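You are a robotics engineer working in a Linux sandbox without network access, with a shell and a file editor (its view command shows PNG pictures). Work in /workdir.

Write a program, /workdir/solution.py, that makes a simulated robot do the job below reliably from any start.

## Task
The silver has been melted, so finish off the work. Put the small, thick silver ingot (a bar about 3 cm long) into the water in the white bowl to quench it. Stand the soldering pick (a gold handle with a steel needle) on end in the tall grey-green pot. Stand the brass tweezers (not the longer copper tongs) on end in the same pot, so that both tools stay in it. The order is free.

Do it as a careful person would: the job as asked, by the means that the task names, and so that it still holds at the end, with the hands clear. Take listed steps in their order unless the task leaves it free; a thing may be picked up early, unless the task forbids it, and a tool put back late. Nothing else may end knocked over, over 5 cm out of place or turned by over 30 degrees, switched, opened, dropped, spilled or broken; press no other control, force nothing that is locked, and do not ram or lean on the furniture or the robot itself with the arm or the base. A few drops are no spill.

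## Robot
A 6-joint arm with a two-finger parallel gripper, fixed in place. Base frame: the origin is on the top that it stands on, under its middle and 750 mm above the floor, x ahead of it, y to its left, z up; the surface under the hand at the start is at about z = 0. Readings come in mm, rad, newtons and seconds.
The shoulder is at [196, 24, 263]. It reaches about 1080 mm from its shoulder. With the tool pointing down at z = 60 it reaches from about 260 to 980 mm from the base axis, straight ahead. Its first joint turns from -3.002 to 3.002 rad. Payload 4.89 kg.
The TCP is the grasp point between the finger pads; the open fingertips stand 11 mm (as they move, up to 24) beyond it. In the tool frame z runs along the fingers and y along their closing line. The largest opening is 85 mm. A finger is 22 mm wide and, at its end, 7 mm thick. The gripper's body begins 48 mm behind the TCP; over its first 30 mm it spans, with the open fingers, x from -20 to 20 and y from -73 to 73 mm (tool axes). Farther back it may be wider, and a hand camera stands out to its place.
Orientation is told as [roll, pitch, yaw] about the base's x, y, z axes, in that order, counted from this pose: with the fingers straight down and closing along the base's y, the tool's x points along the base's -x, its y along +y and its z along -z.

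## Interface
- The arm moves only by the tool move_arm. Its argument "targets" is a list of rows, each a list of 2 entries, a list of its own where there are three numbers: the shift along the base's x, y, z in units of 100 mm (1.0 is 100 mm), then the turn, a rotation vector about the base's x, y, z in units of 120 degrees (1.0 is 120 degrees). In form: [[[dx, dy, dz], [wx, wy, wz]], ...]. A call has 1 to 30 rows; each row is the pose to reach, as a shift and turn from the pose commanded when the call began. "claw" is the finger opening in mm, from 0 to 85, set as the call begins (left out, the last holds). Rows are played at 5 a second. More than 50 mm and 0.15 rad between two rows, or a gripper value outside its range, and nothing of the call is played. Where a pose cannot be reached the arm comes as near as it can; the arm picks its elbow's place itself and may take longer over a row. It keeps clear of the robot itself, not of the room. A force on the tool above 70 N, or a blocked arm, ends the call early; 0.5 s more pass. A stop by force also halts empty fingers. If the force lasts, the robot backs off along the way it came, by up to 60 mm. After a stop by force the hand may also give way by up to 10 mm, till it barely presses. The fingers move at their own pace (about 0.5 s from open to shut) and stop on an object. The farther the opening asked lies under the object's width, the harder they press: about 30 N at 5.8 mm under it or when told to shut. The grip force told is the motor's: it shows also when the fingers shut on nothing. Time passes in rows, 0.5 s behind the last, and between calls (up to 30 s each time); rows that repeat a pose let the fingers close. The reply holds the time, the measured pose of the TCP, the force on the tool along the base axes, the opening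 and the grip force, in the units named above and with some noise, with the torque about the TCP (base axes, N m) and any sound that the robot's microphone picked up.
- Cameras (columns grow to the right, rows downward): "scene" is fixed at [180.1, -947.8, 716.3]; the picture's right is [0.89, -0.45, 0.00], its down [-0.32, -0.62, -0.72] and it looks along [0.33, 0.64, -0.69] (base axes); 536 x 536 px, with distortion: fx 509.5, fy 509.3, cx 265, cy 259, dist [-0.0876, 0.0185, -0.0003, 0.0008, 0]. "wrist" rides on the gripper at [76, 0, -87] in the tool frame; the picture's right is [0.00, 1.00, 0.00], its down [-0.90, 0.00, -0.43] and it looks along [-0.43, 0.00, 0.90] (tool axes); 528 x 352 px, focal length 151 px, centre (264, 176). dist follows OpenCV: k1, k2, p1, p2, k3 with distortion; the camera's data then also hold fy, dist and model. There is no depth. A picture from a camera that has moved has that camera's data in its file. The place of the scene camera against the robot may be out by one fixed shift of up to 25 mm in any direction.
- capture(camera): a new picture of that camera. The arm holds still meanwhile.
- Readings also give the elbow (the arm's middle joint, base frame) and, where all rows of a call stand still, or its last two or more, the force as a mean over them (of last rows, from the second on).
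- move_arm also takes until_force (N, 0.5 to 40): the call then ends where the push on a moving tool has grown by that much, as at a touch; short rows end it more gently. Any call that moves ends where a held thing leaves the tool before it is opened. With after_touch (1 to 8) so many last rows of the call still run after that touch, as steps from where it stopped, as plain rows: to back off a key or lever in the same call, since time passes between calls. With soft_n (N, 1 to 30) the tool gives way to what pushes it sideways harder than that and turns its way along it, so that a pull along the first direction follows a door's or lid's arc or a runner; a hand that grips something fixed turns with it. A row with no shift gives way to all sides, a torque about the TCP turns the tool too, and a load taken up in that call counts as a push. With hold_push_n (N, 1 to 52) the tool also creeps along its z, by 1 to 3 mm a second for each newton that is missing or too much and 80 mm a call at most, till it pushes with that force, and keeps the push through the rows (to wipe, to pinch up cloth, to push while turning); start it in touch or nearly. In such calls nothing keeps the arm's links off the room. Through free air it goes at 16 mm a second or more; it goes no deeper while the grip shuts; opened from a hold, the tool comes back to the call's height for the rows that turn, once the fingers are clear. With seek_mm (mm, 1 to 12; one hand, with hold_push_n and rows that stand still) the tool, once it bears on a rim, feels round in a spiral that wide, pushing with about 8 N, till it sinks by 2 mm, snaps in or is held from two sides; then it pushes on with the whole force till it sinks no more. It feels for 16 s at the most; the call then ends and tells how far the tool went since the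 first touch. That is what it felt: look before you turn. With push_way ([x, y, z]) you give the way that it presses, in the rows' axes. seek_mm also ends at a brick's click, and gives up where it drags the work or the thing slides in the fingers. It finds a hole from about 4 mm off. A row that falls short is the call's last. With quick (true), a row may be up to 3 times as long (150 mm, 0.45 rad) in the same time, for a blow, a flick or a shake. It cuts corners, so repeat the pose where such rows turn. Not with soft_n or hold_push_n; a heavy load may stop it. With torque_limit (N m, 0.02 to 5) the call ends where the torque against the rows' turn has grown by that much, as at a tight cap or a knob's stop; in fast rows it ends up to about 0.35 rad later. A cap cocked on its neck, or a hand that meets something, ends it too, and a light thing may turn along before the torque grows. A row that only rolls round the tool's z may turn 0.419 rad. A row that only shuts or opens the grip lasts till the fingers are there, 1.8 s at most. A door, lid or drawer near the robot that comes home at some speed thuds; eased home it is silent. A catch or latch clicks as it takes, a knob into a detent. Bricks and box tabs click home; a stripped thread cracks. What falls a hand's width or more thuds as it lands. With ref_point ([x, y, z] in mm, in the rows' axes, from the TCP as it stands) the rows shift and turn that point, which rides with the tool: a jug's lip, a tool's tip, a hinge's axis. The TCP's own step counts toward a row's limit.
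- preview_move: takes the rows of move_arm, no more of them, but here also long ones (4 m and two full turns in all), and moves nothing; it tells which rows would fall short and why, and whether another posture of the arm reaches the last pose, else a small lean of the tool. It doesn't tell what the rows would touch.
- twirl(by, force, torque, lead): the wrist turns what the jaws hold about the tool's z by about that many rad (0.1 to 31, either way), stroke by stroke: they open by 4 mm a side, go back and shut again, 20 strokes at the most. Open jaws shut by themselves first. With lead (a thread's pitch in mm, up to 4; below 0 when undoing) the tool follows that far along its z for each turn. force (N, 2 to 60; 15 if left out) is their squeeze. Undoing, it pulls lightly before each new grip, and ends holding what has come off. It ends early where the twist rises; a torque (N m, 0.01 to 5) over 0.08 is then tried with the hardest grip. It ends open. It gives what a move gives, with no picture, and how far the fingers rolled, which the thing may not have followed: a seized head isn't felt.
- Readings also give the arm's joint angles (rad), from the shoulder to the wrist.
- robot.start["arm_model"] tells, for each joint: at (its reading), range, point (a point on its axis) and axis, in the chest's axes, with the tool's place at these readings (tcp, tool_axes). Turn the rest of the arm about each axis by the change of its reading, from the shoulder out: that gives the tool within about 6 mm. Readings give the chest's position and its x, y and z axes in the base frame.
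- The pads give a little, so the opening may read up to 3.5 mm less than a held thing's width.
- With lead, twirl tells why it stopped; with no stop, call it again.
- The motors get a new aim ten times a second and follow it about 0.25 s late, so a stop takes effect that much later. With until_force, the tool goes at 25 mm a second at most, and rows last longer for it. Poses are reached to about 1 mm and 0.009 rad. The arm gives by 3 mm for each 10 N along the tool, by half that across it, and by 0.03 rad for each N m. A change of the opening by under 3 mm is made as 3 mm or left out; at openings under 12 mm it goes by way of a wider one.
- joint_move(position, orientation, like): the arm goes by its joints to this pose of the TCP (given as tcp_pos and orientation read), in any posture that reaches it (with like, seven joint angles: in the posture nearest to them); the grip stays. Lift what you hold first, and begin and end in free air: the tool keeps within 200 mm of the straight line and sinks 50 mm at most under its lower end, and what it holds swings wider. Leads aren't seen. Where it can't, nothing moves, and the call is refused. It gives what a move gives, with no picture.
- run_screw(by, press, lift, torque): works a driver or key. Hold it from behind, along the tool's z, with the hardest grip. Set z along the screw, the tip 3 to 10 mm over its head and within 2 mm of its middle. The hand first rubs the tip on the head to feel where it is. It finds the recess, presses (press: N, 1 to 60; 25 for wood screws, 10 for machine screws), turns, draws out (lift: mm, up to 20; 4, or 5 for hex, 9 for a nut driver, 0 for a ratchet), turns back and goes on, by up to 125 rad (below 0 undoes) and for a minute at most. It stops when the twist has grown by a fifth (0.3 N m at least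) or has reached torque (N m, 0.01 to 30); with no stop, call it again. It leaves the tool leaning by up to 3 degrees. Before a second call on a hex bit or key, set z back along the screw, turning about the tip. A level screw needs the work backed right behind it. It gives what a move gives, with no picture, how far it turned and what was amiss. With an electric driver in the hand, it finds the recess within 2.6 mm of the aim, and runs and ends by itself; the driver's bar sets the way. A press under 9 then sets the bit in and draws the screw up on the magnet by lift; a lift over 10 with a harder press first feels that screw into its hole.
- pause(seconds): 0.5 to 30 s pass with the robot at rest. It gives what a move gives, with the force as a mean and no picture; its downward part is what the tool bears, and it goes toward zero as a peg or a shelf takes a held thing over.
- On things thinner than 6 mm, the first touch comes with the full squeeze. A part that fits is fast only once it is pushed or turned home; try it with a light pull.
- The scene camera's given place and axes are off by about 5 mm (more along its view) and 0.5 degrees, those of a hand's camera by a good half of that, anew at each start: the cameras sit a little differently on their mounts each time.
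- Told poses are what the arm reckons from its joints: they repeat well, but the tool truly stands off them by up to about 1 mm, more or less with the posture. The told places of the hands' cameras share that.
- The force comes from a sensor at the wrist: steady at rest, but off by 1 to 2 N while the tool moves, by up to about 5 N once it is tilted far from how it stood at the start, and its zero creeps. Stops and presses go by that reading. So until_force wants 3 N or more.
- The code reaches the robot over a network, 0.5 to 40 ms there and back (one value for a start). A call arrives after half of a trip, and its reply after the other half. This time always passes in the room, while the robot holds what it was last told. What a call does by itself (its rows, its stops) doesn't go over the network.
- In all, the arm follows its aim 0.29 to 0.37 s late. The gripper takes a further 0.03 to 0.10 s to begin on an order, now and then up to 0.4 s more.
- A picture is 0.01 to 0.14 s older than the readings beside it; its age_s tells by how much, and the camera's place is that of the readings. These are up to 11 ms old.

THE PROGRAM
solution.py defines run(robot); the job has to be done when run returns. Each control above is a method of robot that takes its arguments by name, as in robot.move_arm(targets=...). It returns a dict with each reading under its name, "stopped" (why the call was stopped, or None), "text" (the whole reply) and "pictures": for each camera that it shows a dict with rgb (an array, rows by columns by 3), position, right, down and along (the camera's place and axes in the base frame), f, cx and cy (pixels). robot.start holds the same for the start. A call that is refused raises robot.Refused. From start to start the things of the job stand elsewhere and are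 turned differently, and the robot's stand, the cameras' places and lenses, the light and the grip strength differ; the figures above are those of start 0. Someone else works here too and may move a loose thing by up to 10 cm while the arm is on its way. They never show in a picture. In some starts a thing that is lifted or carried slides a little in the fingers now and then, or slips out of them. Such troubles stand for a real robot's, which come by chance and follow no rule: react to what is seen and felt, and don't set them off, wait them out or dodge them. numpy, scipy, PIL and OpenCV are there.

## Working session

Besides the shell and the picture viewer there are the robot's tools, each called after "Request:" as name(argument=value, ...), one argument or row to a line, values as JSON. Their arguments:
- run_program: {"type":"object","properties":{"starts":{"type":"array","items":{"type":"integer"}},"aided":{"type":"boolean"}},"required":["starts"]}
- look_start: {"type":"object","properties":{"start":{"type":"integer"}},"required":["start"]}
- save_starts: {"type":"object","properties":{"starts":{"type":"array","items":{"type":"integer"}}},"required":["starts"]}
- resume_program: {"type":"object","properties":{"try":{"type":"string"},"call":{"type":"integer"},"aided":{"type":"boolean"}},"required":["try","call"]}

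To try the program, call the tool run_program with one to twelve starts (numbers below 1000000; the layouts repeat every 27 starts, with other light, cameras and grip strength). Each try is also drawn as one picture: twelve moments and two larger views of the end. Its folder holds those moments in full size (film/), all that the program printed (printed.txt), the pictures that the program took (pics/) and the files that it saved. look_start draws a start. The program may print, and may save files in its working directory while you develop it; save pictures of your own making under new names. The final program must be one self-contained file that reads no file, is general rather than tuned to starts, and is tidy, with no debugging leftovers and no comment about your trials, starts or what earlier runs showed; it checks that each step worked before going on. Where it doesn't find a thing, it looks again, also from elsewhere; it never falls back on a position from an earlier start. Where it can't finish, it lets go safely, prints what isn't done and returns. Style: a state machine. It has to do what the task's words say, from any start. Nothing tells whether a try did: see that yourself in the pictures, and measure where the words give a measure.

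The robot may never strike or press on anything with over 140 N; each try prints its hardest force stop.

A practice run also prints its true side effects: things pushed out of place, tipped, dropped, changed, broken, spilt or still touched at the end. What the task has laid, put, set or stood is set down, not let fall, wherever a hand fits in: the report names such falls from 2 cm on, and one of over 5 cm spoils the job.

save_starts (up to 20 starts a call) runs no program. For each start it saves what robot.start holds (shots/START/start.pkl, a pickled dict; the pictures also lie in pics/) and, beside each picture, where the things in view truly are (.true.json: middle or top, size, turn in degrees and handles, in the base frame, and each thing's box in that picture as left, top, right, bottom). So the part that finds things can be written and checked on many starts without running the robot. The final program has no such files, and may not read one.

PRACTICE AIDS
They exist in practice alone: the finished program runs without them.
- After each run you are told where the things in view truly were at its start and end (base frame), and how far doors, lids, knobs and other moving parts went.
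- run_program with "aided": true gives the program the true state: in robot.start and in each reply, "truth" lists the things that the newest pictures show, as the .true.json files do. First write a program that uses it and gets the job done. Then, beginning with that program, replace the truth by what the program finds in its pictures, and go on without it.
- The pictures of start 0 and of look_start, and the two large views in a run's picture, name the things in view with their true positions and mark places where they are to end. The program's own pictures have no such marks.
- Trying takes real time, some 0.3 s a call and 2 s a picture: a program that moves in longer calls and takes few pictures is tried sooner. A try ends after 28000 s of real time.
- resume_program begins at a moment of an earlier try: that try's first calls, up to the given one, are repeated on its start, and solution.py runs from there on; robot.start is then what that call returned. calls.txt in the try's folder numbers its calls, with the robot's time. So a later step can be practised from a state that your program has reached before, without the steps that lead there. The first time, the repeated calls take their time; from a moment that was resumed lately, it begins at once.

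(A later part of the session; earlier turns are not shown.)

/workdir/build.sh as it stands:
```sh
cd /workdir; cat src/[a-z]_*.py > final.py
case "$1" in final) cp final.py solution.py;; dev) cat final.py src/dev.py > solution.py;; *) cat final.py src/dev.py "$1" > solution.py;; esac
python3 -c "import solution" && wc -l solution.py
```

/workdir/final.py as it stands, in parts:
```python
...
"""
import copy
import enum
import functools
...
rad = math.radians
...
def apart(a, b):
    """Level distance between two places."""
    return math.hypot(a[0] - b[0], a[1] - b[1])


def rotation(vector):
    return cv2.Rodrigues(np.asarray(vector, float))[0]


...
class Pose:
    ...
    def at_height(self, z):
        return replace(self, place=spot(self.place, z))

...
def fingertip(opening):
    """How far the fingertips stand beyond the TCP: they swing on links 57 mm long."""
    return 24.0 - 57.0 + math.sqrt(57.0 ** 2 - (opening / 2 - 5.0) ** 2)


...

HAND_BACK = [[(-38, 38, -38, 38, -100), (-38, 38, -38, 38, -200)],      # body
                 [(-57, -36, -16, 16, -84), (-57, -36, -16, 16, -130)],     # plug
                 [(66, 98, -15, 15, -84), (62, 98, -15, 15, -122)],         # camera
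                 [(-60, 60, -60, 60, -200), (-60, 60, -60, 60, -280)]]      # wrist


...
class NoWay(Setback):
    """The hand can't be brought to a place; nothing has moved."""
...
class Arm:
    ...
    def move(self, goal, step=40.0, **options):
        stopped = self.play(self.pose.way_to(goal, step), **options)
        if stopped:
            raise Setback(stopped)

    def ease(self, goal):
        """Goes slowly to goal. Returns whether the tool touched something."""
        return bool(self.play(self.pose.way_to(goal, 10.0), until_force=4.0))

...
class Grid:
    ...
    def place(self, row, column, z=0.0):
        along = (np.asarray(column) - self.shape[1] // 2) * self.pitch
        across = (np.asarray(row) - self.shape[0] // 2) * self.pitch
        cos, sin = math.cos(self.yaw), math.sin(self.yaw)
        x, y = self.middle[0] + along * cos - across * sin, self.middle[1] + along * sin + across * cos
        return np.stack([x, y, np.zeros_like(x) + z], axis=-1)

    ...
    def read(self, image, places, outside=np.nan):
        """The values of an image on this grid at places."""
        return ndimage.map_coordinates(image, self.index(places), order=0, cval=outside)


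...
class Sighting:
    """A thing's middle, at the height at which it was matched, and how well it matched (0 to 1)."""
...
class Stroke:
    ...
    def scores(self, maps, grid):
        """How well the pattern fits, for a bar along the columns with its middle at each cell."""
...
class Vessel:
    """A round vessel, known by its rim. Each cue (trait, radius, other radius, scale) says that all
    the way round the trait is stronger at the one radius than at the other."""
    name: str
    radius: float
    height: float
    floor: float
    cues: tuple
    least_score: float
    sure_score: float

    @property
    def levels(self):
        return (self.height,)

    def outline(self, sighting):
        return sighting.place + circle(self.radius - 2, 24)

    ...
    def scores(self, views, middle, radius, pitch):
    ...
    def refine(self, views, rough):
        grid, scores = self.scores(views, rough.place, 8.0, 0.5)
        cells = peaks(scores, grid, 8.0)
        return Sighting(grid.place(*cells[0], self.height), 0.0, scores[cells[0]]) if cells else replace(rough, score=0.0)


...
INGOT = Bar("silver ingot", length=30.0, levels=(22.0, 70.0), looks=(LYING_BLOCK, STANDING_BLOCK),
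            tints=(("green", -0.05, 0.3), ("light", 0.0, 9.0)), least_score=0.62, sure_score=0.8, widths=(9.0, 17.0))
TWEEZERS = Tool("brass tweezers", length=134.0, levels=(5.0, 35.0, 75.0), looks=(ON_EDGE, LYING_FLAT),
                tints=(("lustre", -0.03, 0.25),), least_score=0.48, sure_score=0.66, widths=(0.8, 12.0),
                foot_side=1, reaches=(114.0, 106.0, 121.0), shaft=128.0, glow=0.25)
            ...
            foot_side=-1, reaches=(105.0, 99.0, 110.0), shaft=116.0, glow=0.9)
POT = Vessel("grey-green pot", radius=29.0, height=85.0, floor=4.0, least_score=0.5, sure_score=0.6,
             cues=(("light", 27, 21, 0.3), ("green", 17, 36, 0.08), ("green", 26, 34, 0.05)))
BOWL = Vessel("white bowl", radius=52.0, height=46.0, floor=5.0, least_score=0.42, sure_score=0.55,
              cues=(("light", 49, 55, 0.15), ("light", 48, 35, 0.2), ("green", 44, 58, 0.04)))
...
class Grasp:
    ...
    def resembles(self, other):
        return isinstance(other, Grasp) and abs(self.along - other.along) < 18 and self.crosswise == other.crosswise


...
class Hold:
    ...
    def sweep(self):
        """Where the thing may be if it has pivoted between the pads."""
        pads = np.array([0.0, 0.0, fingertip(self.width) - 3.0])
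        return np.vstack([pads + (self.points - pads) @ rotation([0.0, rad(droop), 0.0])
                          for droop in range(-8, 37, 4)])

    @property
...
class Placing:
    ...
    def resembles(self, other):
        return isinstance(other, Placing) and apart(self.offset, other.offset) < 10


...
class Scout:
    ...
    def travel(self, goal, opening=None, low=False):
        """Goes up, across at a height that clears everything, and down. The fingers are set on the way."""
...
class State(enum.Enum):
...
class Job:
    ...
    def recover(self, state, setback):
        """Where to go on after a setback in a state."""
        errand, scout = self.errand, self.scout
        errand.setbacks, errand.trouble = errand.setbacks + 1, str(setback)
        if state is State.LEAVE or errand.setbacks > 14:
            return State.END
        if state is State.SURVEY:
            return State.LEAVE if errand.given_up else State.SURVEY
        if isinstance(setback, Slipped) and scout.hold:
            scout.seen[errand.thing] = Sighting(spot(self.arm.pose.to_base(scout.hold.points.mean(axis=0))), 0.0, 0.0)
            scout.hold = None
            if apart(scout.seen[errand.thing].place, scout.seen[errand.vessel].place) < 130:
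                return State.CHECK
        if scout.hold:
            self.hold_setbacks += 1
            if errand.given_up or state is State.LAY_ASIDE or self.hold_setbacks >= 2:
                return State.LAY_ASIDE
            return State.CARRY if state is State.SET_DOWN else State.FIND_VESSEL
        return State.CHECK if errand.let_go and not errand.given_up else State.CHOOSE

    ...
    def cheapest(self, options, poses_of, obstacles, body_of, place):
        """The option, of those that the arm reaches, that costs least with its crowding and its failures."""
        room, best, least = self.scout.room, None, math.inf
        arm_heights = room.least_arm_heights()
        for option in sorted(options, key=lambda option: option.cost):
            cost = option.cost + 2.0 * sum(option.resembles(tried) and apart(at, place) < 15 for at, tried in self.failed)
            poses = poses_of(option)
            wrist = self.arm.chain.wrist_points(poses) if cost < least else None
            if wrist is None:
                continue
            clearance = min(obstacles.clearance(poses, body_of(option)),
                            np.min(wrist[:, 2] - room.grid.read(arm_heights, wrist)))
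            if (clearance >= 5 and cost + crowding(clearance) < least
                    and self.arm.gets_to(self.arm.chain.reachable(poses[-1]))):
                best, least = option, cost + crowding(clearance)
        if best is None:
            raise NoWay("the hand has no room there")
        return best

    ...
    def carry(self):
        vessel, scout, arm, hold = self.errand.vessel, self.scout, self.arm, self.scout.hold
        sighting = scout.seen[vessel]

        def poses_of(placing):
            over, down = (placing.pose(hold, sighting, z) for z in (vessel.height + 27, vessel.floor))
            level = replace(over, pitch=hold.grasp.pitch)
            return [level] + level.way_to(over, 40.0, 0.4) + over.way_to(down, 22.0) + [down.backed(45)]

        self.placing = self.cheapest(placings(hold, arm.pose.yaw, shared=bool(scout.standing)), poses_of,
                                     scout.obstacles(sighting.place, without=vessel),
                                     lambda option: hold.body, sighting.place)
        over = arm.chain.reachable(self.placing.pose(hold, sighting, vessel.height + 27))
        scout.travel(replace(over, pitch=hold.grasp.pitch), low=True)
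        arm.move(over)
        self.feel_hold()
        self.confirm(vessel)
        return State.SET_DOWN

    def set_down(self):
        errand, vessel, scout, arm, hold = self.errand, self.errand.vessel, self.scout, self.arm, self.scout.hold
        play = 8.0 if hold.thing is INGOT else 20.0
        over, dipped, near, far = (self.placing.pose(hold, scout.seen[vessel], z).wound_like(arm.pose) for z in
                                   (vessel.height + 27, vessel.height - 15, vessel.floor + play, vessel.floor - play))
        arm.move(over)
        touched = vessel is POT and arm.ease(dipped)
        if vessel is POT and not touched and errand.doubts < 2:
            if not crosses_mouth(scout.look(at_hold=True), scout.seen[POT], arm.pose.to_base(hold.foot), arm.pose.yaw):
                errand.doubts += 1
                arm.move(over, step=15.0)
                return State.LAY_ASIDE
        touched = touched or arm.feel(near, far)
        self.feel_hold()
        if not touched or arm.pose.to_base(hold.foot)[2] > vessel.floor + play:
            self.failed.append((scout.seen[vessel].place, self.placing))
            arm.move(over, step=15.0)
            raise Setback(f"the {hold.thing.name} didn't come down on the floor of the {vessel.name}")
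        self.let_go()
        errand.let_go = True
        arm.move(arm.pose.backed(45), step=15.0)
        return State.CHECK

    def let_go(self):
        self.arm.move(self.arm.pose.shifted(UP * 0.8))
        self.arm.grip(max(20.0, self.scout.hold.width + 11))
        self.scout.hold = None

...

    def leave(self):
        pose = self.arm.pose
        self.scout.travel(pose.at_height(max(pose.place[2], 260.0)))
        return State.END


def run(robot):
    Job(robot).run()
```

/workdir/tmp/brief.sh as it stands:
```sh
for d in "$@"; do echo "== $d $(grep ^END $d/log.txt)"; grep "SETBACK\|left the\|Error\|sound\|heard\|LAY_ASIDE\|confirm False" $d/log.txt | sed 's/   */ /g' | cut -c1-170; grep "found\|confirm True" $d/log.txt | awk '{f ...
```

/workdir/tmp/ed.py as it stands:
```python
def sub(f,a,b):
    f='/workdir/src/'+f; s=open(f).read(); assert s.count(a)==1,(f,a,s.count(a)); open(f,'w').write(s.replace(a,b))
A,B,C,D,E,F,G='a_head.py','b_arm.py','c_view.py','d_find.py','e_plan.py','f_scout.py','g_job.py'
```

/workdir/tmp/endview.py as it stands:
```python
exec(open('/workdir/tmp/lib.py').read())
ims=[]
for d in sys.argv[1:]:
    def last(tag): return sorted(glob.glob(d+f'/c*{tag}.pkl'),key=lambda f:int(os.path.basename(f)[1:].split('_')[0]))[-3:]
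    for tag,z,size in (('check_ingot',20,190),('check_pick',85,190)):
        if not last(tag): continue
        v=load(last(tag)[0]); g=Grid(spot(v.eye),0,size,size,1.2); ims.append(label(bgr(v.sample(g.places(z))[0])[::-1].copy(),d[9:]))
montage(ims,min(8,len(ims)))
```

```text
truly, parts that move: torch igniter button slides from 0 (shut) to 5 (open) mm: -0 at the start, -0 to -0 on the way, -0 at the end; torch gas knob turns from 0 (shut) to 120 (open) degrees: 0 at the start, 0 to 0 on the way, 0 at the end; lilac case lid turns from 0 (shut) to 105 (open) degrees: -0 at the start, -0 to -0 on the way, -0 at the end; third hand swivel turns from -80 (shut) to 80 (open) degrees: 0 at the start, 0 to 0 on the way, 0 at the end; third hand arm turns from -25 (shut) to 50 (open) degrees: 0 at the start, 0 to 0 on the way, 0 at the end; brass tweezers arm turns from 0 (shut) to 4 (open) degrees: -0 at the start, -0 to 3.6 on the way, 0 at the end; third hand jaw turns from 0 (shut) to 10 (open) degrees: -0 at the start, -0 to -0 on the way, -0 at the end; second silver bezel strip bend turns from 0 (shut) to 80 (open) degrees: 0 at the start, 0 to 0 on the way, 0 at the end

start 207: the program ran to its end; ended at 251 s after 183 calls; force stops 0; side effects: none; picture: runs/024_start207/film.png
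truly, at the start (base frame, mm): silver ingot middle [480.0, -640.0, 26.0], turned 0.0 degrees; quench bowl middle [562.0, -534.0, 23.0], turned 17.0 degrees; soldering pick middle [323.0, -516.0, 4.0], turned 133.0 degrees; brush pot middle [324.0, -352.0, 43.0], turned -94.0 degrees; brass tweezers middle [279.0, -510.0, 5.0], turned 136.0 degrees; lilac case lid middle [403.0, -222.0, 72.0], turned to -0.0 degrees (shut 0.0, open 105.0); torch igniter button middle [575.0, -365.0, 147.0], slid to -0.0 (shut 0.0, open 5.0); lilac case middle [403.0, -222.0, 34.0], turned 0.0 degrees; torch gas knob middle [600.0, -365.0, 125.0], turned to 0.0 degrees (shut 0.0, open 120.0); steel heat shield middle [255.0, -239.0, 35.0], turned 0.0 degrees; butane blowtorch middle [559.0, -365.0, 72.0], turned 0.0 degrees; third hand swivel middle [229.0, -340.0, 68.0], turned to 0.0 degrees (shut -80.0, open 80.0); butane can middle [700.0, -180.0, 83.0], turned 0.0 degrees; third hand arm middle [199.0, -360.0, 69.0], turned to 0.0 degrees (shut -25.0, open 50.0)
truly, at the end (base frame, mm): quench bowl middle [562.0, -534.0, 23.0], turned 17.0 degrees; soldering pick middle [342.0, -357.0, 82.0], turned 13.0 degrees; brush pot middle [324.0, -352.0, 43.0], turned -94.0 degrees; brass tweezers middle [340.0, -348.0, 70.0], turned -176.0 degrees; brass tweezers arm middle [339.0, -352.0, 66.0], turned to -0.0 degrees (shut 0.0, open 4.0); third hand swivel middle [229.0, -340.0, 68.0], turned to 0.0 degrees (shut -80.0, open 80.0); lilac case lid middle [403.0, -222.0, 72.0], turned to -0.0 degrees (shut 0.0, open 105.0); third hand arm middle [199.0, -360.0, 69.0], turned to 0.0 degrees (shut -25.0, open 50.0); steel heat shield middle [255.0, -239.0, 35.0], turned 0.0 degrees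; third hand jaw middle [161.0, -370.0, 76.0], turned to -0.0 degrees (shut 0.0, open 10.0); lilac case middle [403.0, -222.0, 34.0], turned 0.0 degrees; third hand stand middle [228.0, -340.0, 31.0], turned 0.0 degrees; torch igniter button middle [575.0, -365.0, 147.0], slid to -0.0 (shut 0.0, open 5.0); silver star plate middle [324.0, -464.0, 0.0], turned 0.0 degrees; torch gas knob middle [600.0, -365.0, 125.0], turned to 0.0 degrees (shut 0.0, open 120.0); silver star plate middle [356.0, -486.0, 0.0], turned 0.0 degrees
truly, parts that move: lilac case lid turns from 0 (shut) to 105 (open) degrees: -0 at the start, -0 to -0 on the way, -0 at the end; torch igniter button slides from 0 (shut) to 5 (open) mm: -0 at the start, -0 to -0 on the way, -0 at the end; torch gas knob turns from 0 (shut) to 120 (open) degrees: 0 at the start, 0 to 0 on the way, 0 at the end; third hand swivel turns from -80 (shut) to 80 (open) degrees: 0 at the start, 0 to 0 on the way, 0 at the end; third hand arm turns from -25 (shut) to 50 (open) degrees: 0 at the start, 0 to 0 on the way, 0 at the end; fourth silver bezel strip bend turns from 0 (shut) to 80 (open) degrees: 0 at the start, 0 to 0 on the way, 0 at the end; third silver bezel strip bend turns from 0 (shut) to 80 (open) degrees: 0 at the start, 0 to 0 on the way, 0 at the end; brass tweezers arm turns from 0 (shut) to 4 (open) degrees: -0 at the start, -0 to 3.6 on the way, -0 at the end

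start 208: the program ran to its end; ended at 239 s after 187 calls; force stops 0; side effects: none; picture: runs/024_start208/film.png
truly, at the start (base frame, mm): silver ingot middle [580.0, -640.0, 26.0], turned 0.0 degrees; quench bowl middle [705.0, -549.0, 23.0], turned 97.0 degrees; soldering pick middle [423.0, -516.0, 4.0], turned 133.0 degrees; brush pot middle [554.0, -363.0, 43.0], turned -91.0 degrees; brass tweezers middle [379.0, -510.0, 5.0], turned 136.0 degrees; soldering block middle [144.0, -542.0, 36.0], turned 21.0 degrees; steel stake middle [15.0, -612.0, 55.0], turned 0.0 degrees; clear pot middle [57.0, -618.0, 39.0], turned 0.0 degrees; soldering board middle [135.0, -499.0, 22.0], turned 0.0 degrees; wire rack middle [123.0, -507.0, 7.0], turned 0.0 degrees; third hand jaw middle [261.0, -370.0, 76.0], turned to -0.0 degrees (shut 0.0, open 10.0); third hand arm middle [299.0, -360.0, 69.0], turned to 0.0 degrees (shut -25.0, open 50.0); long silver offcut middle [369.0, -570.0, 0.0], turned 0.0 degrees; brass tweezers arm middle [373.0, -511.0, 5.0], turned to -0.0 degrees (shut 0.0, open 4.0); third hand swivel middle [329.0, -340.0, 68.0], turned to 0.0 degrees (shut -80.0, open 80.0)
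truly, at the end (base frame, mm): quench bowl middle [705.0, -549.0, 23.0], turned 96.0 degrees; soldering pick middle [564.0, -380.0, 82.0], turned -32.0 degrees; brush pot middle [554.0, -363.0, 43.0], turned -91.0 degrees; brass tweezers middle [562.0, -366.0, 63.0], turned 138.0 degrees; torch igniter button middle [675.0, -365.0, 147.0], slid to -0.0 (shut 0.0, open 5.0); torch gas knob middle [700.0, -365.0, 125.0], turned to 0.0 degrees (shut 0.0, open 120.0); brass tweezers arm middle [557.0, -368.0, 60.0], turned to -0.0 degrees (shut 0.0, open 4.0); butane blowtorch middle [659.0, -365.0, 72.0], turned 0.0 degrees; lilac case lid middle [503.0, -222.0, 72.0], turned to -0.0 degrees (shut 0.0, open 105.0); lilac case middle [503.0, -222.0, 34.0], turned 0.0 degrees; silver star plate middle [485.0, -480.0, 0.0], turned 0.0 degrees; third hand swivel middle [329.0, -340.0, 68.0], turned to 0.0 degrees (shut -80.0, open 80.0); wide silver ring middle [780.0, -390.0, 10.0], turned 0.0 degrees; silver star plate middle [456.0, -486.0, 0.0], turned 0.0 degrees; butane can middle [800.0, -180.0, 83.0], turned 0.0 degrees; silver star plate middle [424.0, -464.0, 0.0], turned 0.0 degrees
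truly, parts that move: third hand jaw turns from 0 (shut) to 10 (open) degrees: -0 at the start, -0 to -0 on the way, -0 at the end; third hand arm turns from -25 (shut) to 50 (open) degrees: 0 at the start, 0 to 0 on the way, 0 at the end; brass tweezers arm turns from 0 (shut) to 4 (open) degrees: -0 at the start, -0 to -0 on the way, -0 at the end; third hand swivel turns from -80 (shut) to 80 (open) degrees: 0 at the start, 0 to 0 on the way, 0 at the end; torch igniter button slides from 0 (shut) to 5 (open) mm: -0 at the start, -0 to -0 on the way, -0 at the end; torch gas knob turns from 0 (shut) to 120 (open) degrees: 0 at the start, 0 to 0 on the way, 0 at the end; lilac case lid turns from 0 (shut) to 105 (open) degrees: -0 at the start, -0 to -0 on the way, -0 at the end; first silver bezel strip bend turns from 0 (shut) to 80 (open) degrees: 0 at the start, 0 to 0 on the way, 0 at the end

start 209: the program ran to its end; ended at 262 s after 187 calls; force stops 0; side effects: none; picture: runs/024_start209/film.png
truly, at the start (base frame, mm): silver ingot middle [430.0, -640.0, 26.0], turned 0.0 degrees; quench bowl middle [559.0, -559.0, 23.0], turned 87.0 degrees; soldering pick middle [273.0, -516.0, 4.0], turned 133.0 degrees; brush pot middle [556.0, -450.0, 43.0], turned 15.0 degrees; brass tweezers middle [229.0, -510.0, 5.0], turned 136.0 degrees; third hand jaw middle [111.0, -370.0, 76.0], turned to -0.0 degrees (shut 0.0, open 10.0); third hand arm middle [149.0, -360.0, 69.0], turned to 0.0 degrees (shut -25.0, open 50.0); third hand swivel middle [179.0, -340.0, 68.0], turned to 0.0 degrees (shut -80.0, open 80.0); third hand stand middle [178.0, -340.0, 31.0], turned 0.0 degrees; brass tweezers arm middle [223.0, -511.0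, 5.0], turned to -0.0 degrees (shut 0.0, open 4.0); silver star plate middle [274.0, -464.0, 0.0], turned 0.0 degrees; steel heat shield middle [205.0, -239.0, 35.0], turned 0.0 degrees; silver star plate middle [306.0, -486.0, 0.0], turned 0.0 degrees; lilac case lid middle [353.0, -222.0, 72.0], turned to -0.0 degrees (shut 0.0, open 105.0); short silver offcut middle [222.0, -556.0, 0.0], turned 0.0 degrees; long silver offcut middle [219.0, -570.0, 0.0], turned 0.0 degrees
truly, at the end (base frame, mm): quench bowl middle [559.0, -559.0, 23.0], turned 87.0 degrees; soldering pick middle [573.0, -452.0, 81.0], turned 12.0 degrees; brush pot middle [556.0, -450.0, 43.0], turned 15.0 degrees; brass tweezers middle [563.0, -444.0, 64.0], turned -174.0 degrees; torch igniter button middle [525.0, -365.0, 147.0], slid to -0.0 (shut 0.0, open 5.0); torch gas knob middle [550.0, -365.0, 125.0], turned to 0.0 degrees (shut 0.0, open 120.0); brass tweezers arm middle [561.0, -449.0, 61.0], turned to -0.0 degrees (shut 0.0, open 4.0); butane blowtorch middle [509.0, -365.0, 72.0], turned 0.0 degrees; wide silver ring middle [630.0, -390.0, 10.0], turned 0.0 degrees; narrow silver ring middle [630.0, -435.0, 7.0], turned 0.0 degrees; blackened silver ring middle [662.0, -440.0, 8.0], turned 0.0 degrees; felt tray middle [680.0, -410.0, 6.0], turned 0.0 degrees; silver sheet middle [720.0, -436.0, 5.0], turned 6.0 degrees; silver disc middle [725.0, -387.0, 5.0], turned 0.0 degrees; butane can middle [650.0, -180.0, 83.0], turned 0.0 degrees; sponge middle [810.0, -400.0, 16.0]
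truly, parts that move: third hand jaw turns from 0 (shut) to 10 (open) degrees: -0 at the start, -0 to -0 on the way, -0 at the end; third hand arm turns from -25 (shut) to 50 (open) degrees: 0 at the start, 0 to 0 on the way, 0 at the end; third hand swivel turns from -80 (shut) to 80 (open) degrees: 0 at the start, 0 to 0 on the way, 0 at the end; brass tweezers arm turns from 0 (shut) to 4 (open) degrees: -0 at the start, -0 to 1.2 on the way, -0 at the end; lilac case lid turns from 0 (shut) to 105 (open) degrees: -0 at the start, -0 to -0 on the way, -0 at the end; torch igniter button slides from 0 (shut) to 5 (open) mm: -0 at the start, -0 to -0 on the way, -0 at the end; torch gas knob turns from 0 (shut) to 120 (open) degrees: 0 at the start, 0 to 0 on the way, 0 at the end; fourth silver bezel strip bend turns from 0 (shut) to 80 (open) degrees: 0 at the start, 0 to 0 on the way, 0 at the end

start 210: the program ran to its end; ended at 236 s after 188 calls; force stops 0; side effects: none; picture: runs/024_start210/film.png
truly, at the start (base frame, mm): silver ingot middle [480.0, -640.0, 26.0], turned 0.0 degrees; quench bowl middle [606.0, -573.0, 23.0], turned 88.0 degrees; soldering pick middle [323.0, -516.0, 4.0], turned 133.0 degrees; brush pot middle [467.0, -401.0, 43.0], turned 175.0 degrees; brass tweezers middle [279.0, -510.0, 5.0], turned 136.0 degrees; third hand jaw middle [161.0, -370.0, 76.0], turned to -0.0 degrees (shut 0.0, open 10.0); third hand arm middle [199.0, -360.0, 69.0], turned to 0.0 degrees (shut -25.0, open 50.0); third hand swivel middle [229.0, -340.0, 68.0], turned to 0.0 degrees (shut -80.0, open 80.0); brass tweezers arm middle [273.0, -511.0, 5.0], turned to -0.0 degrees (shut 0.0, open 4.0); silver star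 plate middle [324.0, -464.0, 0.0], turned 0.0 degrees; third hand stand middle [228.0, -340.0, 31.0], turned 0.0 degrees; long silver offcut middle [269.0, -570.0, 0.0], turned 0.0 degrees; silver star plate middle [356.0, -486.0, 0.0], turned 0.0 degrees; soldering block middle [44.0, -542.0, 36.0], turned 21.0 degrees; silver star plate middle [385.0, -480.0, 0.0], turned 0.0 degrees; soldering board middle [35.0, -499.0, 22.0], turned 0.0 degrees
truly, at the end (base frame, mm): quench bowl middle [606.0, -573.0, 23.0], turned 88.0 degrees; soldering pick middle [484.0, -409.0, 82.0], turned 3.0 degrees; brush pot middle [467.0, -401.0, 43.0], turned 175.0 degrees; brass tweezers middle [475.0, -400.0, 63.0], turned 179.0 degrees; torch igniter button middle [575.0, -365.0, 147.0], slid to -0.0 (shut 0.0, open 5.0); torch gas knob middle [600.0, -365.0, 125.0], turned to 0.0 degrees (shut 0.0, open 120.0); brass tweezers arm middle [473.0, -405.0, 60.0], turned to -0.0 degrees (shut 0.0, open 4.0); butane blowtorch middle [559.0, -365.0, 72.0], turned 0.0 degrees; lilac case lid middle [403.0, -222.0, 72.0], turned to -0.0 degrees (shut 0.0, open 105.0); lilac case middle [403.0, -222.0, 34.0], turned 0.0 degrees; silver star plate middle [385.0, -480.0, 0.0], turned 0.0 degrees; silver star plate middle [356.0, -486.0, 0.0], turned 0.0 degrees; silver star plate middle [324.0, -464.0, 0.0], turned 0.0 degrees; third hand swivel middle [229.0, -340.0, 68.0], turned to 0.0 degrees (shut -80.0, open 80.0); wide silver ring middle [680.0, -390.0, 10.0], turned 0.0 degrees; narrow silver ring middle [680.0, -435.0, 7.0], turned 0.0 degrees
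truly, parts that move: third hand jaw turns from 0 (shut) to 10 (open) degrees: -0 at the start, -0 to -0 on the way, -0 at the end; third hand arm turns from -25 (shut) to 50 (open) degrees: 0 at the start, 0 to 0 on the way, 0 at the end; third hand swivel turns from -80 (shut) to 80 (open) degrees: 0 at the start, 0 to 0 on the way, 0 at the end; brass tweezers arm turns from 0 (shut) to 4 (open) degrees: -0 at the start, -0 to 2.8 on the way, -0 at the end; torch igniter button slides from 0 (shut) to 5 (open) mm: -0 at the start, -0 to -0 on the way, -0 at the end; torch gas knob turns from 0 (shut) to 120 (open) degrees: 0 at the start, 0 to 0 on the way, 0 at the end; lilac case lid turns from 0 (shut) to 105 (open) degrees: -0 at the start, -0 to -0 on the way, -0 at the end; first silver bezel strip bend turns from 0 (shut) to 80 (open) degrees: 0 at the start, 0 to 0 on the way, 0 at the end

start 211: the program ran to its end; ended at 243 s after 185 calls; force stops 0; side effects: none; picture: runs/024_start211/film.png
truly, at the start (base frame, mm): silver ingot middle [480.0, -640.0, 26.0], turned 0.0 degrees; quench bowl middle [631.0, -549.0, 23.0], turned 116.0 degrees; soldering pick middle [323.0, -516.0, 4.0], turned 133.0 degrees; brush pot middle [486.0, -511.0, 43.0], turned 8.0 degrees; brass tweezers middle [279.0, -510.0, 5.0], turned 136.0 degrees; torch igniter button middle [575.0, -365.0, 147.0], slid to -0.0 (shut 0.0, open 5.0); torch gas knob middle [600.0, -365.0, 125.0], turned to 0.0 degrees (shut 0.0, open 120.0); butane blowtorch middle [559.0, -365.0, 72.0], turned 0.0 degrees; lilac case lid middle [403.0, -222.0, 72.0], turned to -0.0 degrees (shut 0.0, open 105.0); thin silver offcut middle [414.0, -503.0, 0.0],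 turned 0.0 degrees; silver star plate middle [385.0, -480.0, 0.0], turned 0.0 degrees; silver star plate middle [356.0, -486.0, 0.0], turned 0.0 degrees; silver star plate middle [324.0, -464.0, 0.0], turned 0.0 degrees; third hand swivel middle [229.0, -340.0, 68.0], turned to 0.0 degrees (shut -80.0, open 80.0); lilac case middle [403.0, -222.0, 34.0], turned 0.0 degrees; wide silver ring middle [680.0, -390.0, 10.0], turned 0.0 degrees
truly, at the end (base frame, mm): quench bowl middle [631.0, -549.0, 23.0], turned 115.0 degrees; soldering pick middle [495.0, -528.0, 83.0], turned -29.0 degrees; brush pot middle [486.0, -511.0, 43.0], turned 8.0 degrees; brass tweezers middle [493.0, -514.0, 63.0], turned 139.0 degrees; torch igniter button middle [575.0, -365.0, 147.0], slid to -0.0 (shut 0.0, open 5.0); torch gas knob middle [600.0, -365.0, 125.0], turned to 0.0 degrees (shut 0.0, open 120.0); brass tweezers arm middle [489.0, -516.0, 60.0], turned to -0.0 degrees (shut 0.0, open 4.0); butane blowtorch middle [559.0, -365.0, 72.0], turned 0.0 degrees; thin silver offcut middle [414.0, -503.0, 0.0], turned 0.0 degrees; silver star plate middle [385.0, -480.0, 0.0], turned 0.0 degrees; charcoal block middle [480.0, -640.0, 10.0], turned 0.0 degrees; silver star plate middle [356.0, -486.0, 0.0], turned 0.0 degrees; narrow silver ring middle [680.0, -435.0, 7.0], turned 0.0 degrees; wide silver ring middle [680.0, -390.0, 10.0], turned 0.0 degrees; fourth silver bezel strip bend middle [359.0, -592.0, 2.0], turned to 0.0 degrees (shut 0.0, open 80.0); blackened silver ring middle [712.0, -440.0, 8.0], turned 0.0 degrees
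truly, parts that move: torch igniter button slides from 0 (shut) to 5 (open) mm: -0 at the start, -0 to -0 on the way, -0 at the end; torch gas knob turns from 0 (shut) to 120 (open) degrees: 0 at the start, 0 to 0 on the way, 0 at the end; lilac case lid turns from 0 (shut) to 105 (open) degrees: -0 at the start, -0 to -0 on the way, -0 at the end; third hand swivel turns from -80 (shut) to 80 (open) degrees: 0 at the start, 0 to 0 on the way, 0 at the end; fourth silver bezel strip bend turns from 0 (shut) to 80 (open) degrees: 0 at the start, 0 to 0 on the way, 0 at the end; third silver bezel strip bend turns from 0 (shut) to 80 (open) degrees: 0 at the start, 0 to 0 on the way, 0 at the end; second silver bezel strip bend turns from 0 (shut) to 80 (open) degrees: 0 at the start, 0 to 0 on the way, 0 at the end; first silver bezel strip bend turns from 0 (shut) to 80 (open) degrees: 0 at the start, 0 to 0 on the way, 0 at the end
```

```bash
cd /workdir && bash tmp/brief.sh runs/024*; grep -h "mouth False" runs/024*/log.txt; grep -h "grip 0.0" runs/024*/log.txt | awk '{printf "%s ", $4}'; echo; grep -h "foot at" runs/024*/log.txt | tr -d '[]' | awk '{printf "%s ", $5}'; python3 tmp/endview.py runs/024*
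```

```text
== runs/024_start200 END [(True, 0), (True, 0), (True, 0)] t 247.5 calls 186 pics 41 cpu 57
   clear 30 30 16 28 26 9
== runs/024_start201 END [(True, 0), (True, 0), (True, 0)] t 246.7 calls 186 pics 41 cpu 60
   clear 30 23 16 30 30 10
== runs/024_start202 END [(True, 0), (True, 0), (True, 0)] t 254.4 calls 185 pics 41 cpu 63
   clear 30 26 16 30 30 9
== runs/024_start203 END [(True, 0), (True, 0), (True, 1)] t 280.8 calls 218 pics 45 cpu 64
LAY_ASIDE soldering pick call 155 t 202.2 pic 36
   clear 30 30 17 30 30 30 30 9
== runs/024_start204 END [(True, 0), (True, 0), (True, 0)] t 250.8 calls 187 pics 41 cpu 59
   clear 30 30 15 30 30 9
== runs/024_start205 END [(True, 0), (True, 0), (True, 0)] t 240.2 calls 190 pics 41 cpu 61
   clear 23 29 14 30 27 10
== runs/024_start206 END [(True, 0), (True, 0), (True, 0)] t 240.8 calls 187 pics 41 cpu 59
   clear 30 30 19 30 30 10
== runs/024_start207 END [(True, 0), (True, 0), (True, 0)] t 251.3 calls 183 pics 41 cpu 60
   clear 30 26 16 30 30 10
== runs/024_start208 END [(True, 0), (True, 0), (True, 0)] t 238.5 calls 187 pics 41 cpu 59
   clear 30 30 13 29 30 9
== runs/024_start209 END [(True, 0), (True, 0), (True, 0)] t 261.6 calls 187 pics 41 cpu 75
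   clear 30 27 14 24 29 9
== runs/024_start210 END [(True, 0), (True, 0), (True, 0)] t 235.7 calls 188 pics 41 cpu 57
   clear 30 30 16 26 24 10
== runs/024_start211 END [(True, 0), (True, 0), (True, 0)] t 243.3 calls 185 pics 41 cpu 61
   clear 30 26 15 30 17 10
14.0 2.4 7.7 14.1 2.6 7.7 14.1 2.4 7.7 14.0 2.4 7.6 7.6 14.0 2.4 7.6 14.0 2.4 7.6 14.0 2.5 7.6 14.1 2.6 7.7 14.0 2.4 7.6 13.9 2.4 7.6 14.0 2.5 7.5 14.1 2.4 7.7 
6.48 0.75 4.55 4.76 7.57 4.65 5.48 6.12 6.23 4.61 6.84 4.49 3.48 5.91 4.11 3.98 7.61 3.78 4.02 5.13 -2.24 4.33 4.81 1.13 3.43 5.88 6.54 3.89 4.5 3.79 4.85 6.23 4.0000e-01 4.03 5.01 3.55 3.41 written
```

View /workdir/tmp/a.png

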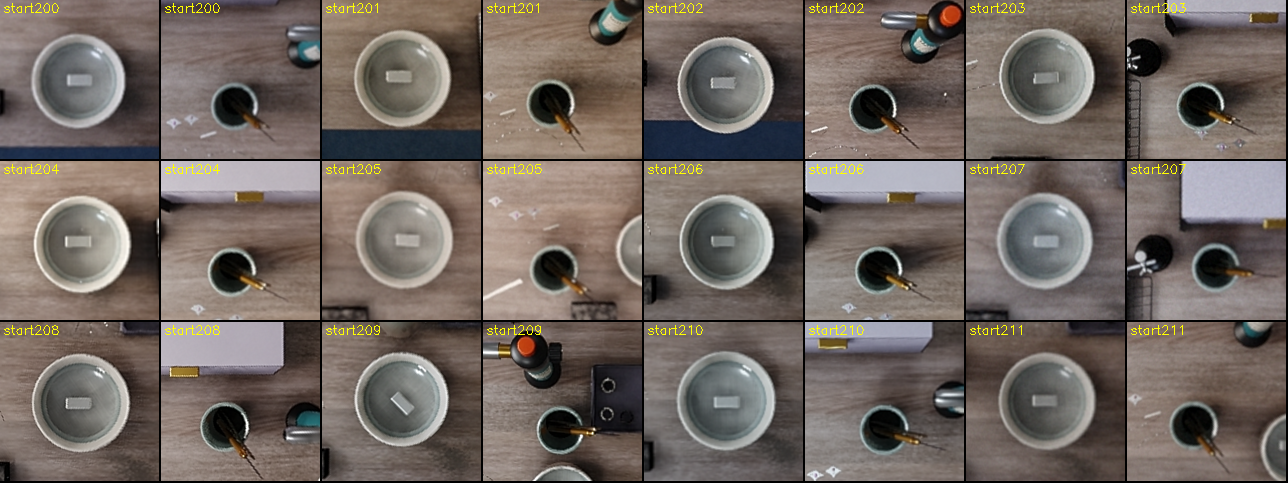

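```bash
cd /workdir && sed 's/   */ /g' runs/024_start203/log.txt | grep -v "^ stop" | cut -c1-140 | tail -26; grep -n "" final.py | awk 'length($0)>125' | cut -c1-60; python3 -m pyflakes final.py 2>&1 | head; python3 -m pycodestyle --max-line-length=120 final.py 2>&1 | head
```

```text
FIND_THING soldering pick call 133 t 172.4 pic 32
 found soldering pick [ 374.57 -516.81 4. ] 0.84 
TAKE soldering pick call 142 t 179.7 pic 35
 plan {'along': -20, 'turn': 0, 'pitch': 0, 'cost': 3.5, 'to_shift': True} clear 30
 confirm True [ 373.14 -515.27 4. ] 0.65 
 grip 0.0 -> 7.6 30.5 [ 385.9 -529.8 24.4]
LAY_ASIDE soldering pick call 155 t 202.2 pic 36
 plan {'cost': 4.1} [ 388. -552. 5.] clear 30
 foot at [ 467.98 -578.37 4.49]
 grip 20.0 -> 19.7 0.1 [ 407.3 -558.3 25.7]
FIND_THING soldering pick call 165 t 214.3 pic 36
 found soldering pick [ 392.45 -554.23 4. ] 0.87 
TAKE soldering pick call 175 t 223.5 pic 39
 plan {'along': 22.0, 'turn': 0, 'pitch': 35, 'cost': 0.0} clear 30
 confirm True [ 390.45 -553.58 4. ] 0.87 
 grip 0.0 -> 7.6 30.4 [ 364.6 -545.8 26.9]
CARRY soldering pick call 187 t 242.4 pic 40
 plan {'yaw': -378, 'pitch': -43, 'offset': [-14.2, -4.8, 0.0], 'cost': 0.8} clear 9
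 confirm True [ 370.61 -405.4 85. ] 0.62 
SET_DOWN soldering pick call 199 t 258.1 pic 41
 mouth True
 foot at [ 356.18 -410.64 3.48]
 grip 20.0 -> 19.7 0.1 [ 357.1 -409.5 116.4]
CHECK soldering pick call 207 t 272.0 pic 42
LEAVE soldering pick call 216 t 278.8 pic 45
END [(True, 0), (True, 0), (True, 1)] t 280.8 calls 218 pics 45 cpu 64
702:        return Sighting(grid.place(*cells[0], self.heigh
1324:            cost = option.cost + 2.0 * sum(option.resem
python3.13: No module named pyflakes
python3.13: No module named pycodestyle
```

```bash
cd /workdir && cp final.py tmp/checkpoint2.py && python3 - <<'EOF'
exec(open('/workdir/tmp/ed.py').read())
sub(B,'''HAND_BACK = [[(-38, 38, -38, 38, -100), (-38, 38, -38, 38, -200)],      # body
                 [(-57, -36, -16, 16, -84), (-57, -36, -16, 16, -130)],     # plug
                 [(66, 98, -15, 15, -84), (62, 98, -15, 15, -122)],         # camera
                 [(-60, 60, -60, 60, -200), (-60, 60, -60, 60, -280)]]      # wrist
''','''HAND_BACK = [[(-38, 38, -38, 38, -100), (-38, 38, -38, 38, -200)],      # body
             [(-57, -36, -16, 16, -84), (-57, -36, -16, 16, -130)],     # plug
             [(66, 98, -15, 15, -84), (62, 98, -15, 15, -122)],         # camera
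             [(-60, 60, -60, 60, -200), (-60, 60, -60, 60, -280)]]      # wrist
''')
sub(D,'''    floor: float
    cues: tuple
''','''    floor: float
    approach: float         # the height at which a thing is brought in over the rim
    cues: tuple
''')
sub(D,'height=85.0, floor=4.0, least','height=85.0, floor=4.0, approach=112.0, least')
sub(D,'height=46.0, floor=5.0, least','height=46.0, floor=5.0, approach=61.0, least')
sub(D,'''        return Sighting(grid.place(*cells[0], self.height), 0.0, scores[cells[0]]) if cells else replace(rough, score=0.0)
''','''        if not cells:
            return replace(rough, score=0.0)
        return Sighting(grid.place(*cells[0], self.height), 0.0, scores[cells[0]])
''')
sub(E,'''        """Where the thing may be if it has pivoted between the pads."""
        pads = np.array([0.0, 0.0, fingertip(self.width) - 3.0])
        return np.vstack([pads + (self.points - pads) @ rotation([0.0, rad(droop), 0.0])
                          for droop in range(-8, 37, 4)])
''','''        """Where the thing may be: a tool, held off its middle, can pivot between the pads."""
        pads = np.array([0.0, 0.0, fingertip(self.width) - 3.0])
        droops = [0] if self.thing is INGOT else range(-8, 37, 4)
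        return np.vstack([pads + (self.points - pads) @ rotation([0.0, rad(droop), 0.0]) for droop in droops])
''')
sub(G,'for z in (vessel.height + 27, vessel.floor))','for z in (vessel.approach, vessel.floor))')
sub(G,'self.placing.pose(hold, sighting, vessel.height + 27))','self.placing.pose(hold, sighting, vessel.approach))')
sub(G,'(vessel.height + 27, vessel.height - 15,','(vessel.approach, vessel.height - 15,')
sub(G,'''            cost = option.cost + 2.0 * sum(option.resembles(tried) and apart(at, place) < 15 for at, tried in self.failed)
            poses = poses_of(option)
''','''            failures = sum(option.resembles(tried) and apart(at, place) < 15 for at, tried in self.failed)
            cost, poses = option.cost + 2.0 * failures, poses_of(option)
''')
sub(G,'''        if state is State.LEAVE or errand.setbacks > 14:
            return State.END
''','''        if state is State.LEAVE:
            return State.END
''')
sub(G,'''            if apart(scout.seen[errand.thing].place, scout.seen[errand.vessel].place) < 130:
                return State.CHECK
        if scout.hold:
            self.hold_setbacks += 1
            if errand.given_up''','''            if apart(scout.seen[errand.thing].place, scout.seen[errand.vessel].place) < 130:
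                return State.CHECK
        if scout.hold:
            self.hold_setbacks += 1
            if self.hold_setbacks > 6:
                return State.LEAVE
            if errand.given_up''')
sub(G,'''    def leave(self):
        pose = self.arm.pose
        self.scout.travel(pose.at_height(max(pose.place[2], 260.0)))
        return State.END
''','''    def leave(self):
        """Lowers what is still held till it rests on something, and takes the hand clear."""
        scout, arm = self.scout, self.arm
        if scout.hold:
            with contextlib.suppress(Setback):
                arm.ease(replace(arm.pose, pitch=scout.hold.grasp.pitch))
                arm.ease(arm.pose.at_height(10.0))
            self.let_go()
        arm.move(arm.pose.at_height(max(arm.pose.place[2], 260.0)), step=25.0)
        return State.END
''')
sub(A,'import copy\n','import contextlib\nimport copy\n')
EOF
bash build.sh dev; awk 'length($0)>120 {print FILENAME": "FNR": "length($0)}' final.py; sed -n '/def recover/,/def survey/p' src/g_job.py
```

```text
1560 solution.py
    def recover(self, state, setback):
        """Where to go on after a setback in a state."""
        errand, scout = self.errand, self.scout
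        errand.setbacks, errand.trouble = errand.setbacks + 1, str(setback)
        if state is State.LEAVE:
            return State.END
        if state is State.SURVEY:
            return State.LEAVE if errand.given_up else State.SURVEY
        if isinstance(setback, Slipped) and scout.hold:
            scout.seen[errand.thing] = Sighting(spot(self.arm.pose.to_base(scout.hold.points.mean(axis=0))), 0.0, 0.0)
            scout.hold = None
            if apart(scout.seen[errand.thing].place, scout.seen[errand.vessel].place) < 130:
                return State.CHECK
        if scout.hold:
            self.hold_setbacks += 1
            if self.hold_setbacks > 6:
                return State.LEAVE
            if errand.given_up or state is State.LAY_ASIDE or self.hold_setbacks >= 2:
                return State.LAY_ASIDE
            return State.CARRY if state is State.SET_DOWN else State.FIND_VESSEL
        return State.CHECK if errand.let_go and not errand.given_up else State.CHOOSE

    def survey(self):
```

```bash
cd /workdir && cat > tmp/sab4.py <<'EOF'

def sabotage(job,spy):
    """no way to put the tweezers anywhere: the program has to let go safely"""
    real=job.cheapest
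    def cheapest(*a):
        if job.scout.hold and job.scout.hold.thing is TWEEZERS: raise NoWay("the hand has no room there")
        return real(*a)
    job.cheapest=cheapest
EOF
bash build.sh tmp/sab4.py
```

```text
1568 solution.py
```

Request:
run_program(
  starts=[140,141],
  aided=true,
)

```text
start 140: the program ran to its end; ended at 166 s after 125 calls; force stops 0; side effects: stone red was pushed out of place; bezel strip was pushed out of place; picture: runs/025_start140/film.png
truly, at the start (base frame, mm): silver ingot middle [480.0, -640.0, 26.0], turned 0.0 degrees; quench bowl middle [548.0, -534.0, 23.0], turned 68.0 degrees; soldering pick middle [323.0, -516.0, 4.0], turned 133.0 degrees; brush pot middle [429.0, -499.0, 43.0], turned 108.0 degrees; brass tweezers middle [279.0, -510.0, 5.0], turned 136.0 degrees; torch igniter button middle [575.0, -365.0, 147.0], slid to -0.0 (shut 0.0, open 5.0); torch gas knob middle [600.0, -365.0, 125.0], turned to 0.0 degrees (shut 0.0, open 120.0); lilac case lid middle [403.0, -222.0, 72.0], turned to -0.0 degrees (shut 0.0, open 105.0); butane blowtorch middle [559.0, -365.0, 72.0], turned 0.0 degrees; lilac case middle [403.0, -222.0, 34.0], turned 0.0 degrees; butane can middle [700.0, -180.0, 83.0], turned 0.0 degrees; steel heat shield middle [255.0, -239.0, 35.0], turned 0.0 degrees; third hand swivel middle [229.0, -340.0, 68.0], turned to 0.0 degrees (shut -80.0, open 80.0); third hand arm middle [199.0, -360.0, 69.0], turned to 0.0 degrees (shut -25.0, open 50.0); wide silver ring middle [680.0, -390.0, 10.0], turned 0.0 degrees; third hand stand middle [228.0, -340.0, 31.0], turned 0.0 degrees
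truly, at the end (base frame, mm): quench bowl middle [548.0, -534.0, 23.0], turned 68.0 degrees; soldering pick middle [271.0, -563.0, 4.0], turned 132.0 degrees; brush pot middle [428.0, -499.0, 43.0], turned 108.0 degrees; brass tweezers middle [328.0, -447.0, 4.0], turned -116.0 degrees; torch gas knob middle [600.0, -365.0, 125.0], turned to 0.0 degrees (shut 0.0, open 120.0); butane blowtorch middle [559.0, -365.0, 72.0], turned 0.0 degrees; silver star plate middle [384.0, -477.0, 0.0], turned 2.0 degrees; silver star plate middle [356.0, -486.0, 0.0], turned 0.0 degrees; brass tweezers arm middle [327.0, -450.0, 8.0], turned to -0.0 degrees (shut 0.0, open 4.0); silver star plate middle [324.0, -464.0, 0.0], turned 0.0 degrees; charcoal block middle [480.0, -640.0, 10.0], turned 0.0 degrees; fourth silver bezel strip bend middle [345.0, -629.0, 1.0], turned to 1.7 degrees (shut 0.0, open 80.0); third silver bezel strip bend middle [332.0, -623.0, 0.0], turned to 0.5 degrees (shut 0.0, open 80.0); second silver bezel strip bend middle [316.0, -616.0, 0.0], turned to 0.0 degrees (shut 0.0, open 80.0); short silver offcut middle [272.0, -556.0, 0.0], turned 0.0 degrees; first silver bezel strip bend middle [299.0, -609.0, 0.0], turned to 0.0 degrees (shut 0.0, open 80.0)
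truly, parts that move: torch igniter button slides from 0 (shut) to 5 (open) mm: -0 at the start, -0 to -0 on the way, -0 at the end; torch gas knob turns from 0 (shut) to 120 (open) degrees: 0 at the start, 0 to 0 on the way, 0 at the end; lilac case lid turns from 0 (shut) to 105 (open) degrees: -0 at the start, -0 to -0 on the way, -0 at the end; third hand swivel turns from -80 (shut) to 80 (open) degrees: 0 at the start, 0 to 0 on the way, 0 at the end; third hand arm turns from -25 (shut) to 50 (open) degrees: 0 at the start, 0 to 0 on the way, 0 at the end; fourth silver bezel strip bend turns from 0 (shut) to 80 (open) degrees: 0 at the start, 0 to 1.7 on the way, 1.7 at the end; third silver bezel strip bend turns from 0 (shut) to 80 (open) degrees: 0 at the start, 0 to 0.5 on the way, 0.5 at the end; brass tweezers arm turns from 0 (shut) to 4 (open) degrees: -0 at the start, -0 to 0.6 on the way, -0 at the end
Not done: the brass tweezers into the grey-green pot (the hand has no room there).
Not done: the soldering pick into the grey-green pot (it wasn't begun).

start 141: the program ran to its end; ended at 166 s after 125 calls; force stops 0; side effects: none; picture: runs/025_start141/film.png
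truly, at the start (base frame, mm): silver ingot middle [480.0, -640.0, 26.0], turned 0.0 degrees; quench bowl middle [609.0, -560.0, 23.0], turned 69.0 degrees; soldering pick middle [323.0, -516.0, 4.0], turned 133.0 degrees; brush pot middle [487.0, -468.0, 43.0], turned -24.0 degrees; brass tweezers middle [279.0, -510.0, 5.0], turned 136.0 degrees; torch igniter button middle [575.0, -365.0, 147.0], slid to -0.0 (shut 0.0, open 5.0); torch gas knob middle [600.0, -365.0, 125.0], turned to 0.0 degrees (shut 0.0, open 120.0); third hand swivel middle [229.0, -340.0, 68.0], turned to 0.0 degrees (shut -80.0, open 80.0); butane blowtorch middle [559.0, -365.0, 72.0], turned 0.0 degrees; third hand arm middle [199.0, -360.0, 69.0], turned to 0.0 degrees (shut -25.0, open 50.0); lilac case lid middle [403.0, -222.0, 72.0], turned to -0.0 degrees (shut 0.0, open 105.0); silver star plate middle [385.0, -480.0, 0.0], turned 0.0 degrees; silver star plate middle [356.0, -486.0, 0.0], turned 0.0 degrees; thin silver offcut middle [414.0, -503.0, 0.0], turned 0.0 degrees; silver star plate middle [324.0, -464.0, 0.0], turned 0.0 degrees; third hand jaw middle [161.0, -370.0, 76.0], turned to -0.0 degrees (shut 0.0, open 10.0)
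truly, at the end (base frame, mm): quench bowl middle [609.0, -560.0, 23.0], turned 69.0 degrees; soldering pick middle [323.0, -516.0, 4.0], turned 133.0 degrees; brush pot middle [487.0, -468.0, 43.0], turned -24.0 degrees; brass tweezers middle [456.0, -480.0, 90.0], turned -157.0 degrees; torch igniter button middle [575.0, -365.0, 147.0], slid to -0.0 (shut 0.0, open 5.0); brass tweezers arm middle [454.0, -486.0, 90.0], turned to -0.0 degrees (shut 0.0, open 4.0); torch gas knob middle [600.0, -365.0, 125.0], turned to 0.0 degrees (shut 0.0, open 120.0); butane blowtorch middle [559.0, -365.0, 72.0], turned 0.0 degrees; thin silver offcut middle [414.0, -503.0, 0.0], turned 0.0 degrees; silver star plate middle [385.0, -480.0, 0.0], turned 0.0 degrees; silver star plate middle [356.0, -486.0, 0.0], turned 0.0 degrees; charcoal block middle [480.0, -640.0, 10.0], turned 0.0 degrees; narrow silver ring middle [680.0, -435.0, 7.0], turned 0.0 degrees; wide silver ring middle [680.0, -390.0, 10.0], turned 0.0 degrees; silver star plate middle [324.0, -464.0, 0.0], turned 0.0 degrees; lilac case lid middle [403.0, -222.0, 72.0], turned to -0.0 degrees (shut 0.0, open 105.0)
truly, parts that move: torch igniter button slides from 0 (shut) to 5 (open) mm: -0 at the start, -0 to -0 on the way, -0 at the end; torch gas knob turns from 0 (shut) to 120 (open) degrees: 0 at the start, 0 to 0 on the way, 0 at the end; third hand swivel turns from -80 (shut) to 80 (open) degrees: 0 at the start, 0 to 0 on the way, 0 at the end; third hand arm turns from -25 (shut) to 50 (open) degrees: 0 at the start, 0 to 0 on the way, 0 at the end; lilac case lid turns from 0 (shut) to 105 (open) degrees: -0 at the start, -0 to -0 on the way, -0 at the end; third hand jaw turns from 0 (shut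) to 10 (open) degrees: -0 at the start, -0 to -0 on the way, -0 at the end; fourth silver bezel strip bend turns from 0 (shut) to 80 (open) degrees: 0 at the start, 0 to 0 on the way, 0 at the end; third silver bezel strip bend turns from 0 (shut) to 80 (open) degrees: 0 at the start, 0 to 0 on the way, 0 at the end
Not done: the brass tweezers into the grey-green pot (the hand has no room there).
Not done: the soldering pick into the grey-green pot (it wasn't begun).
```

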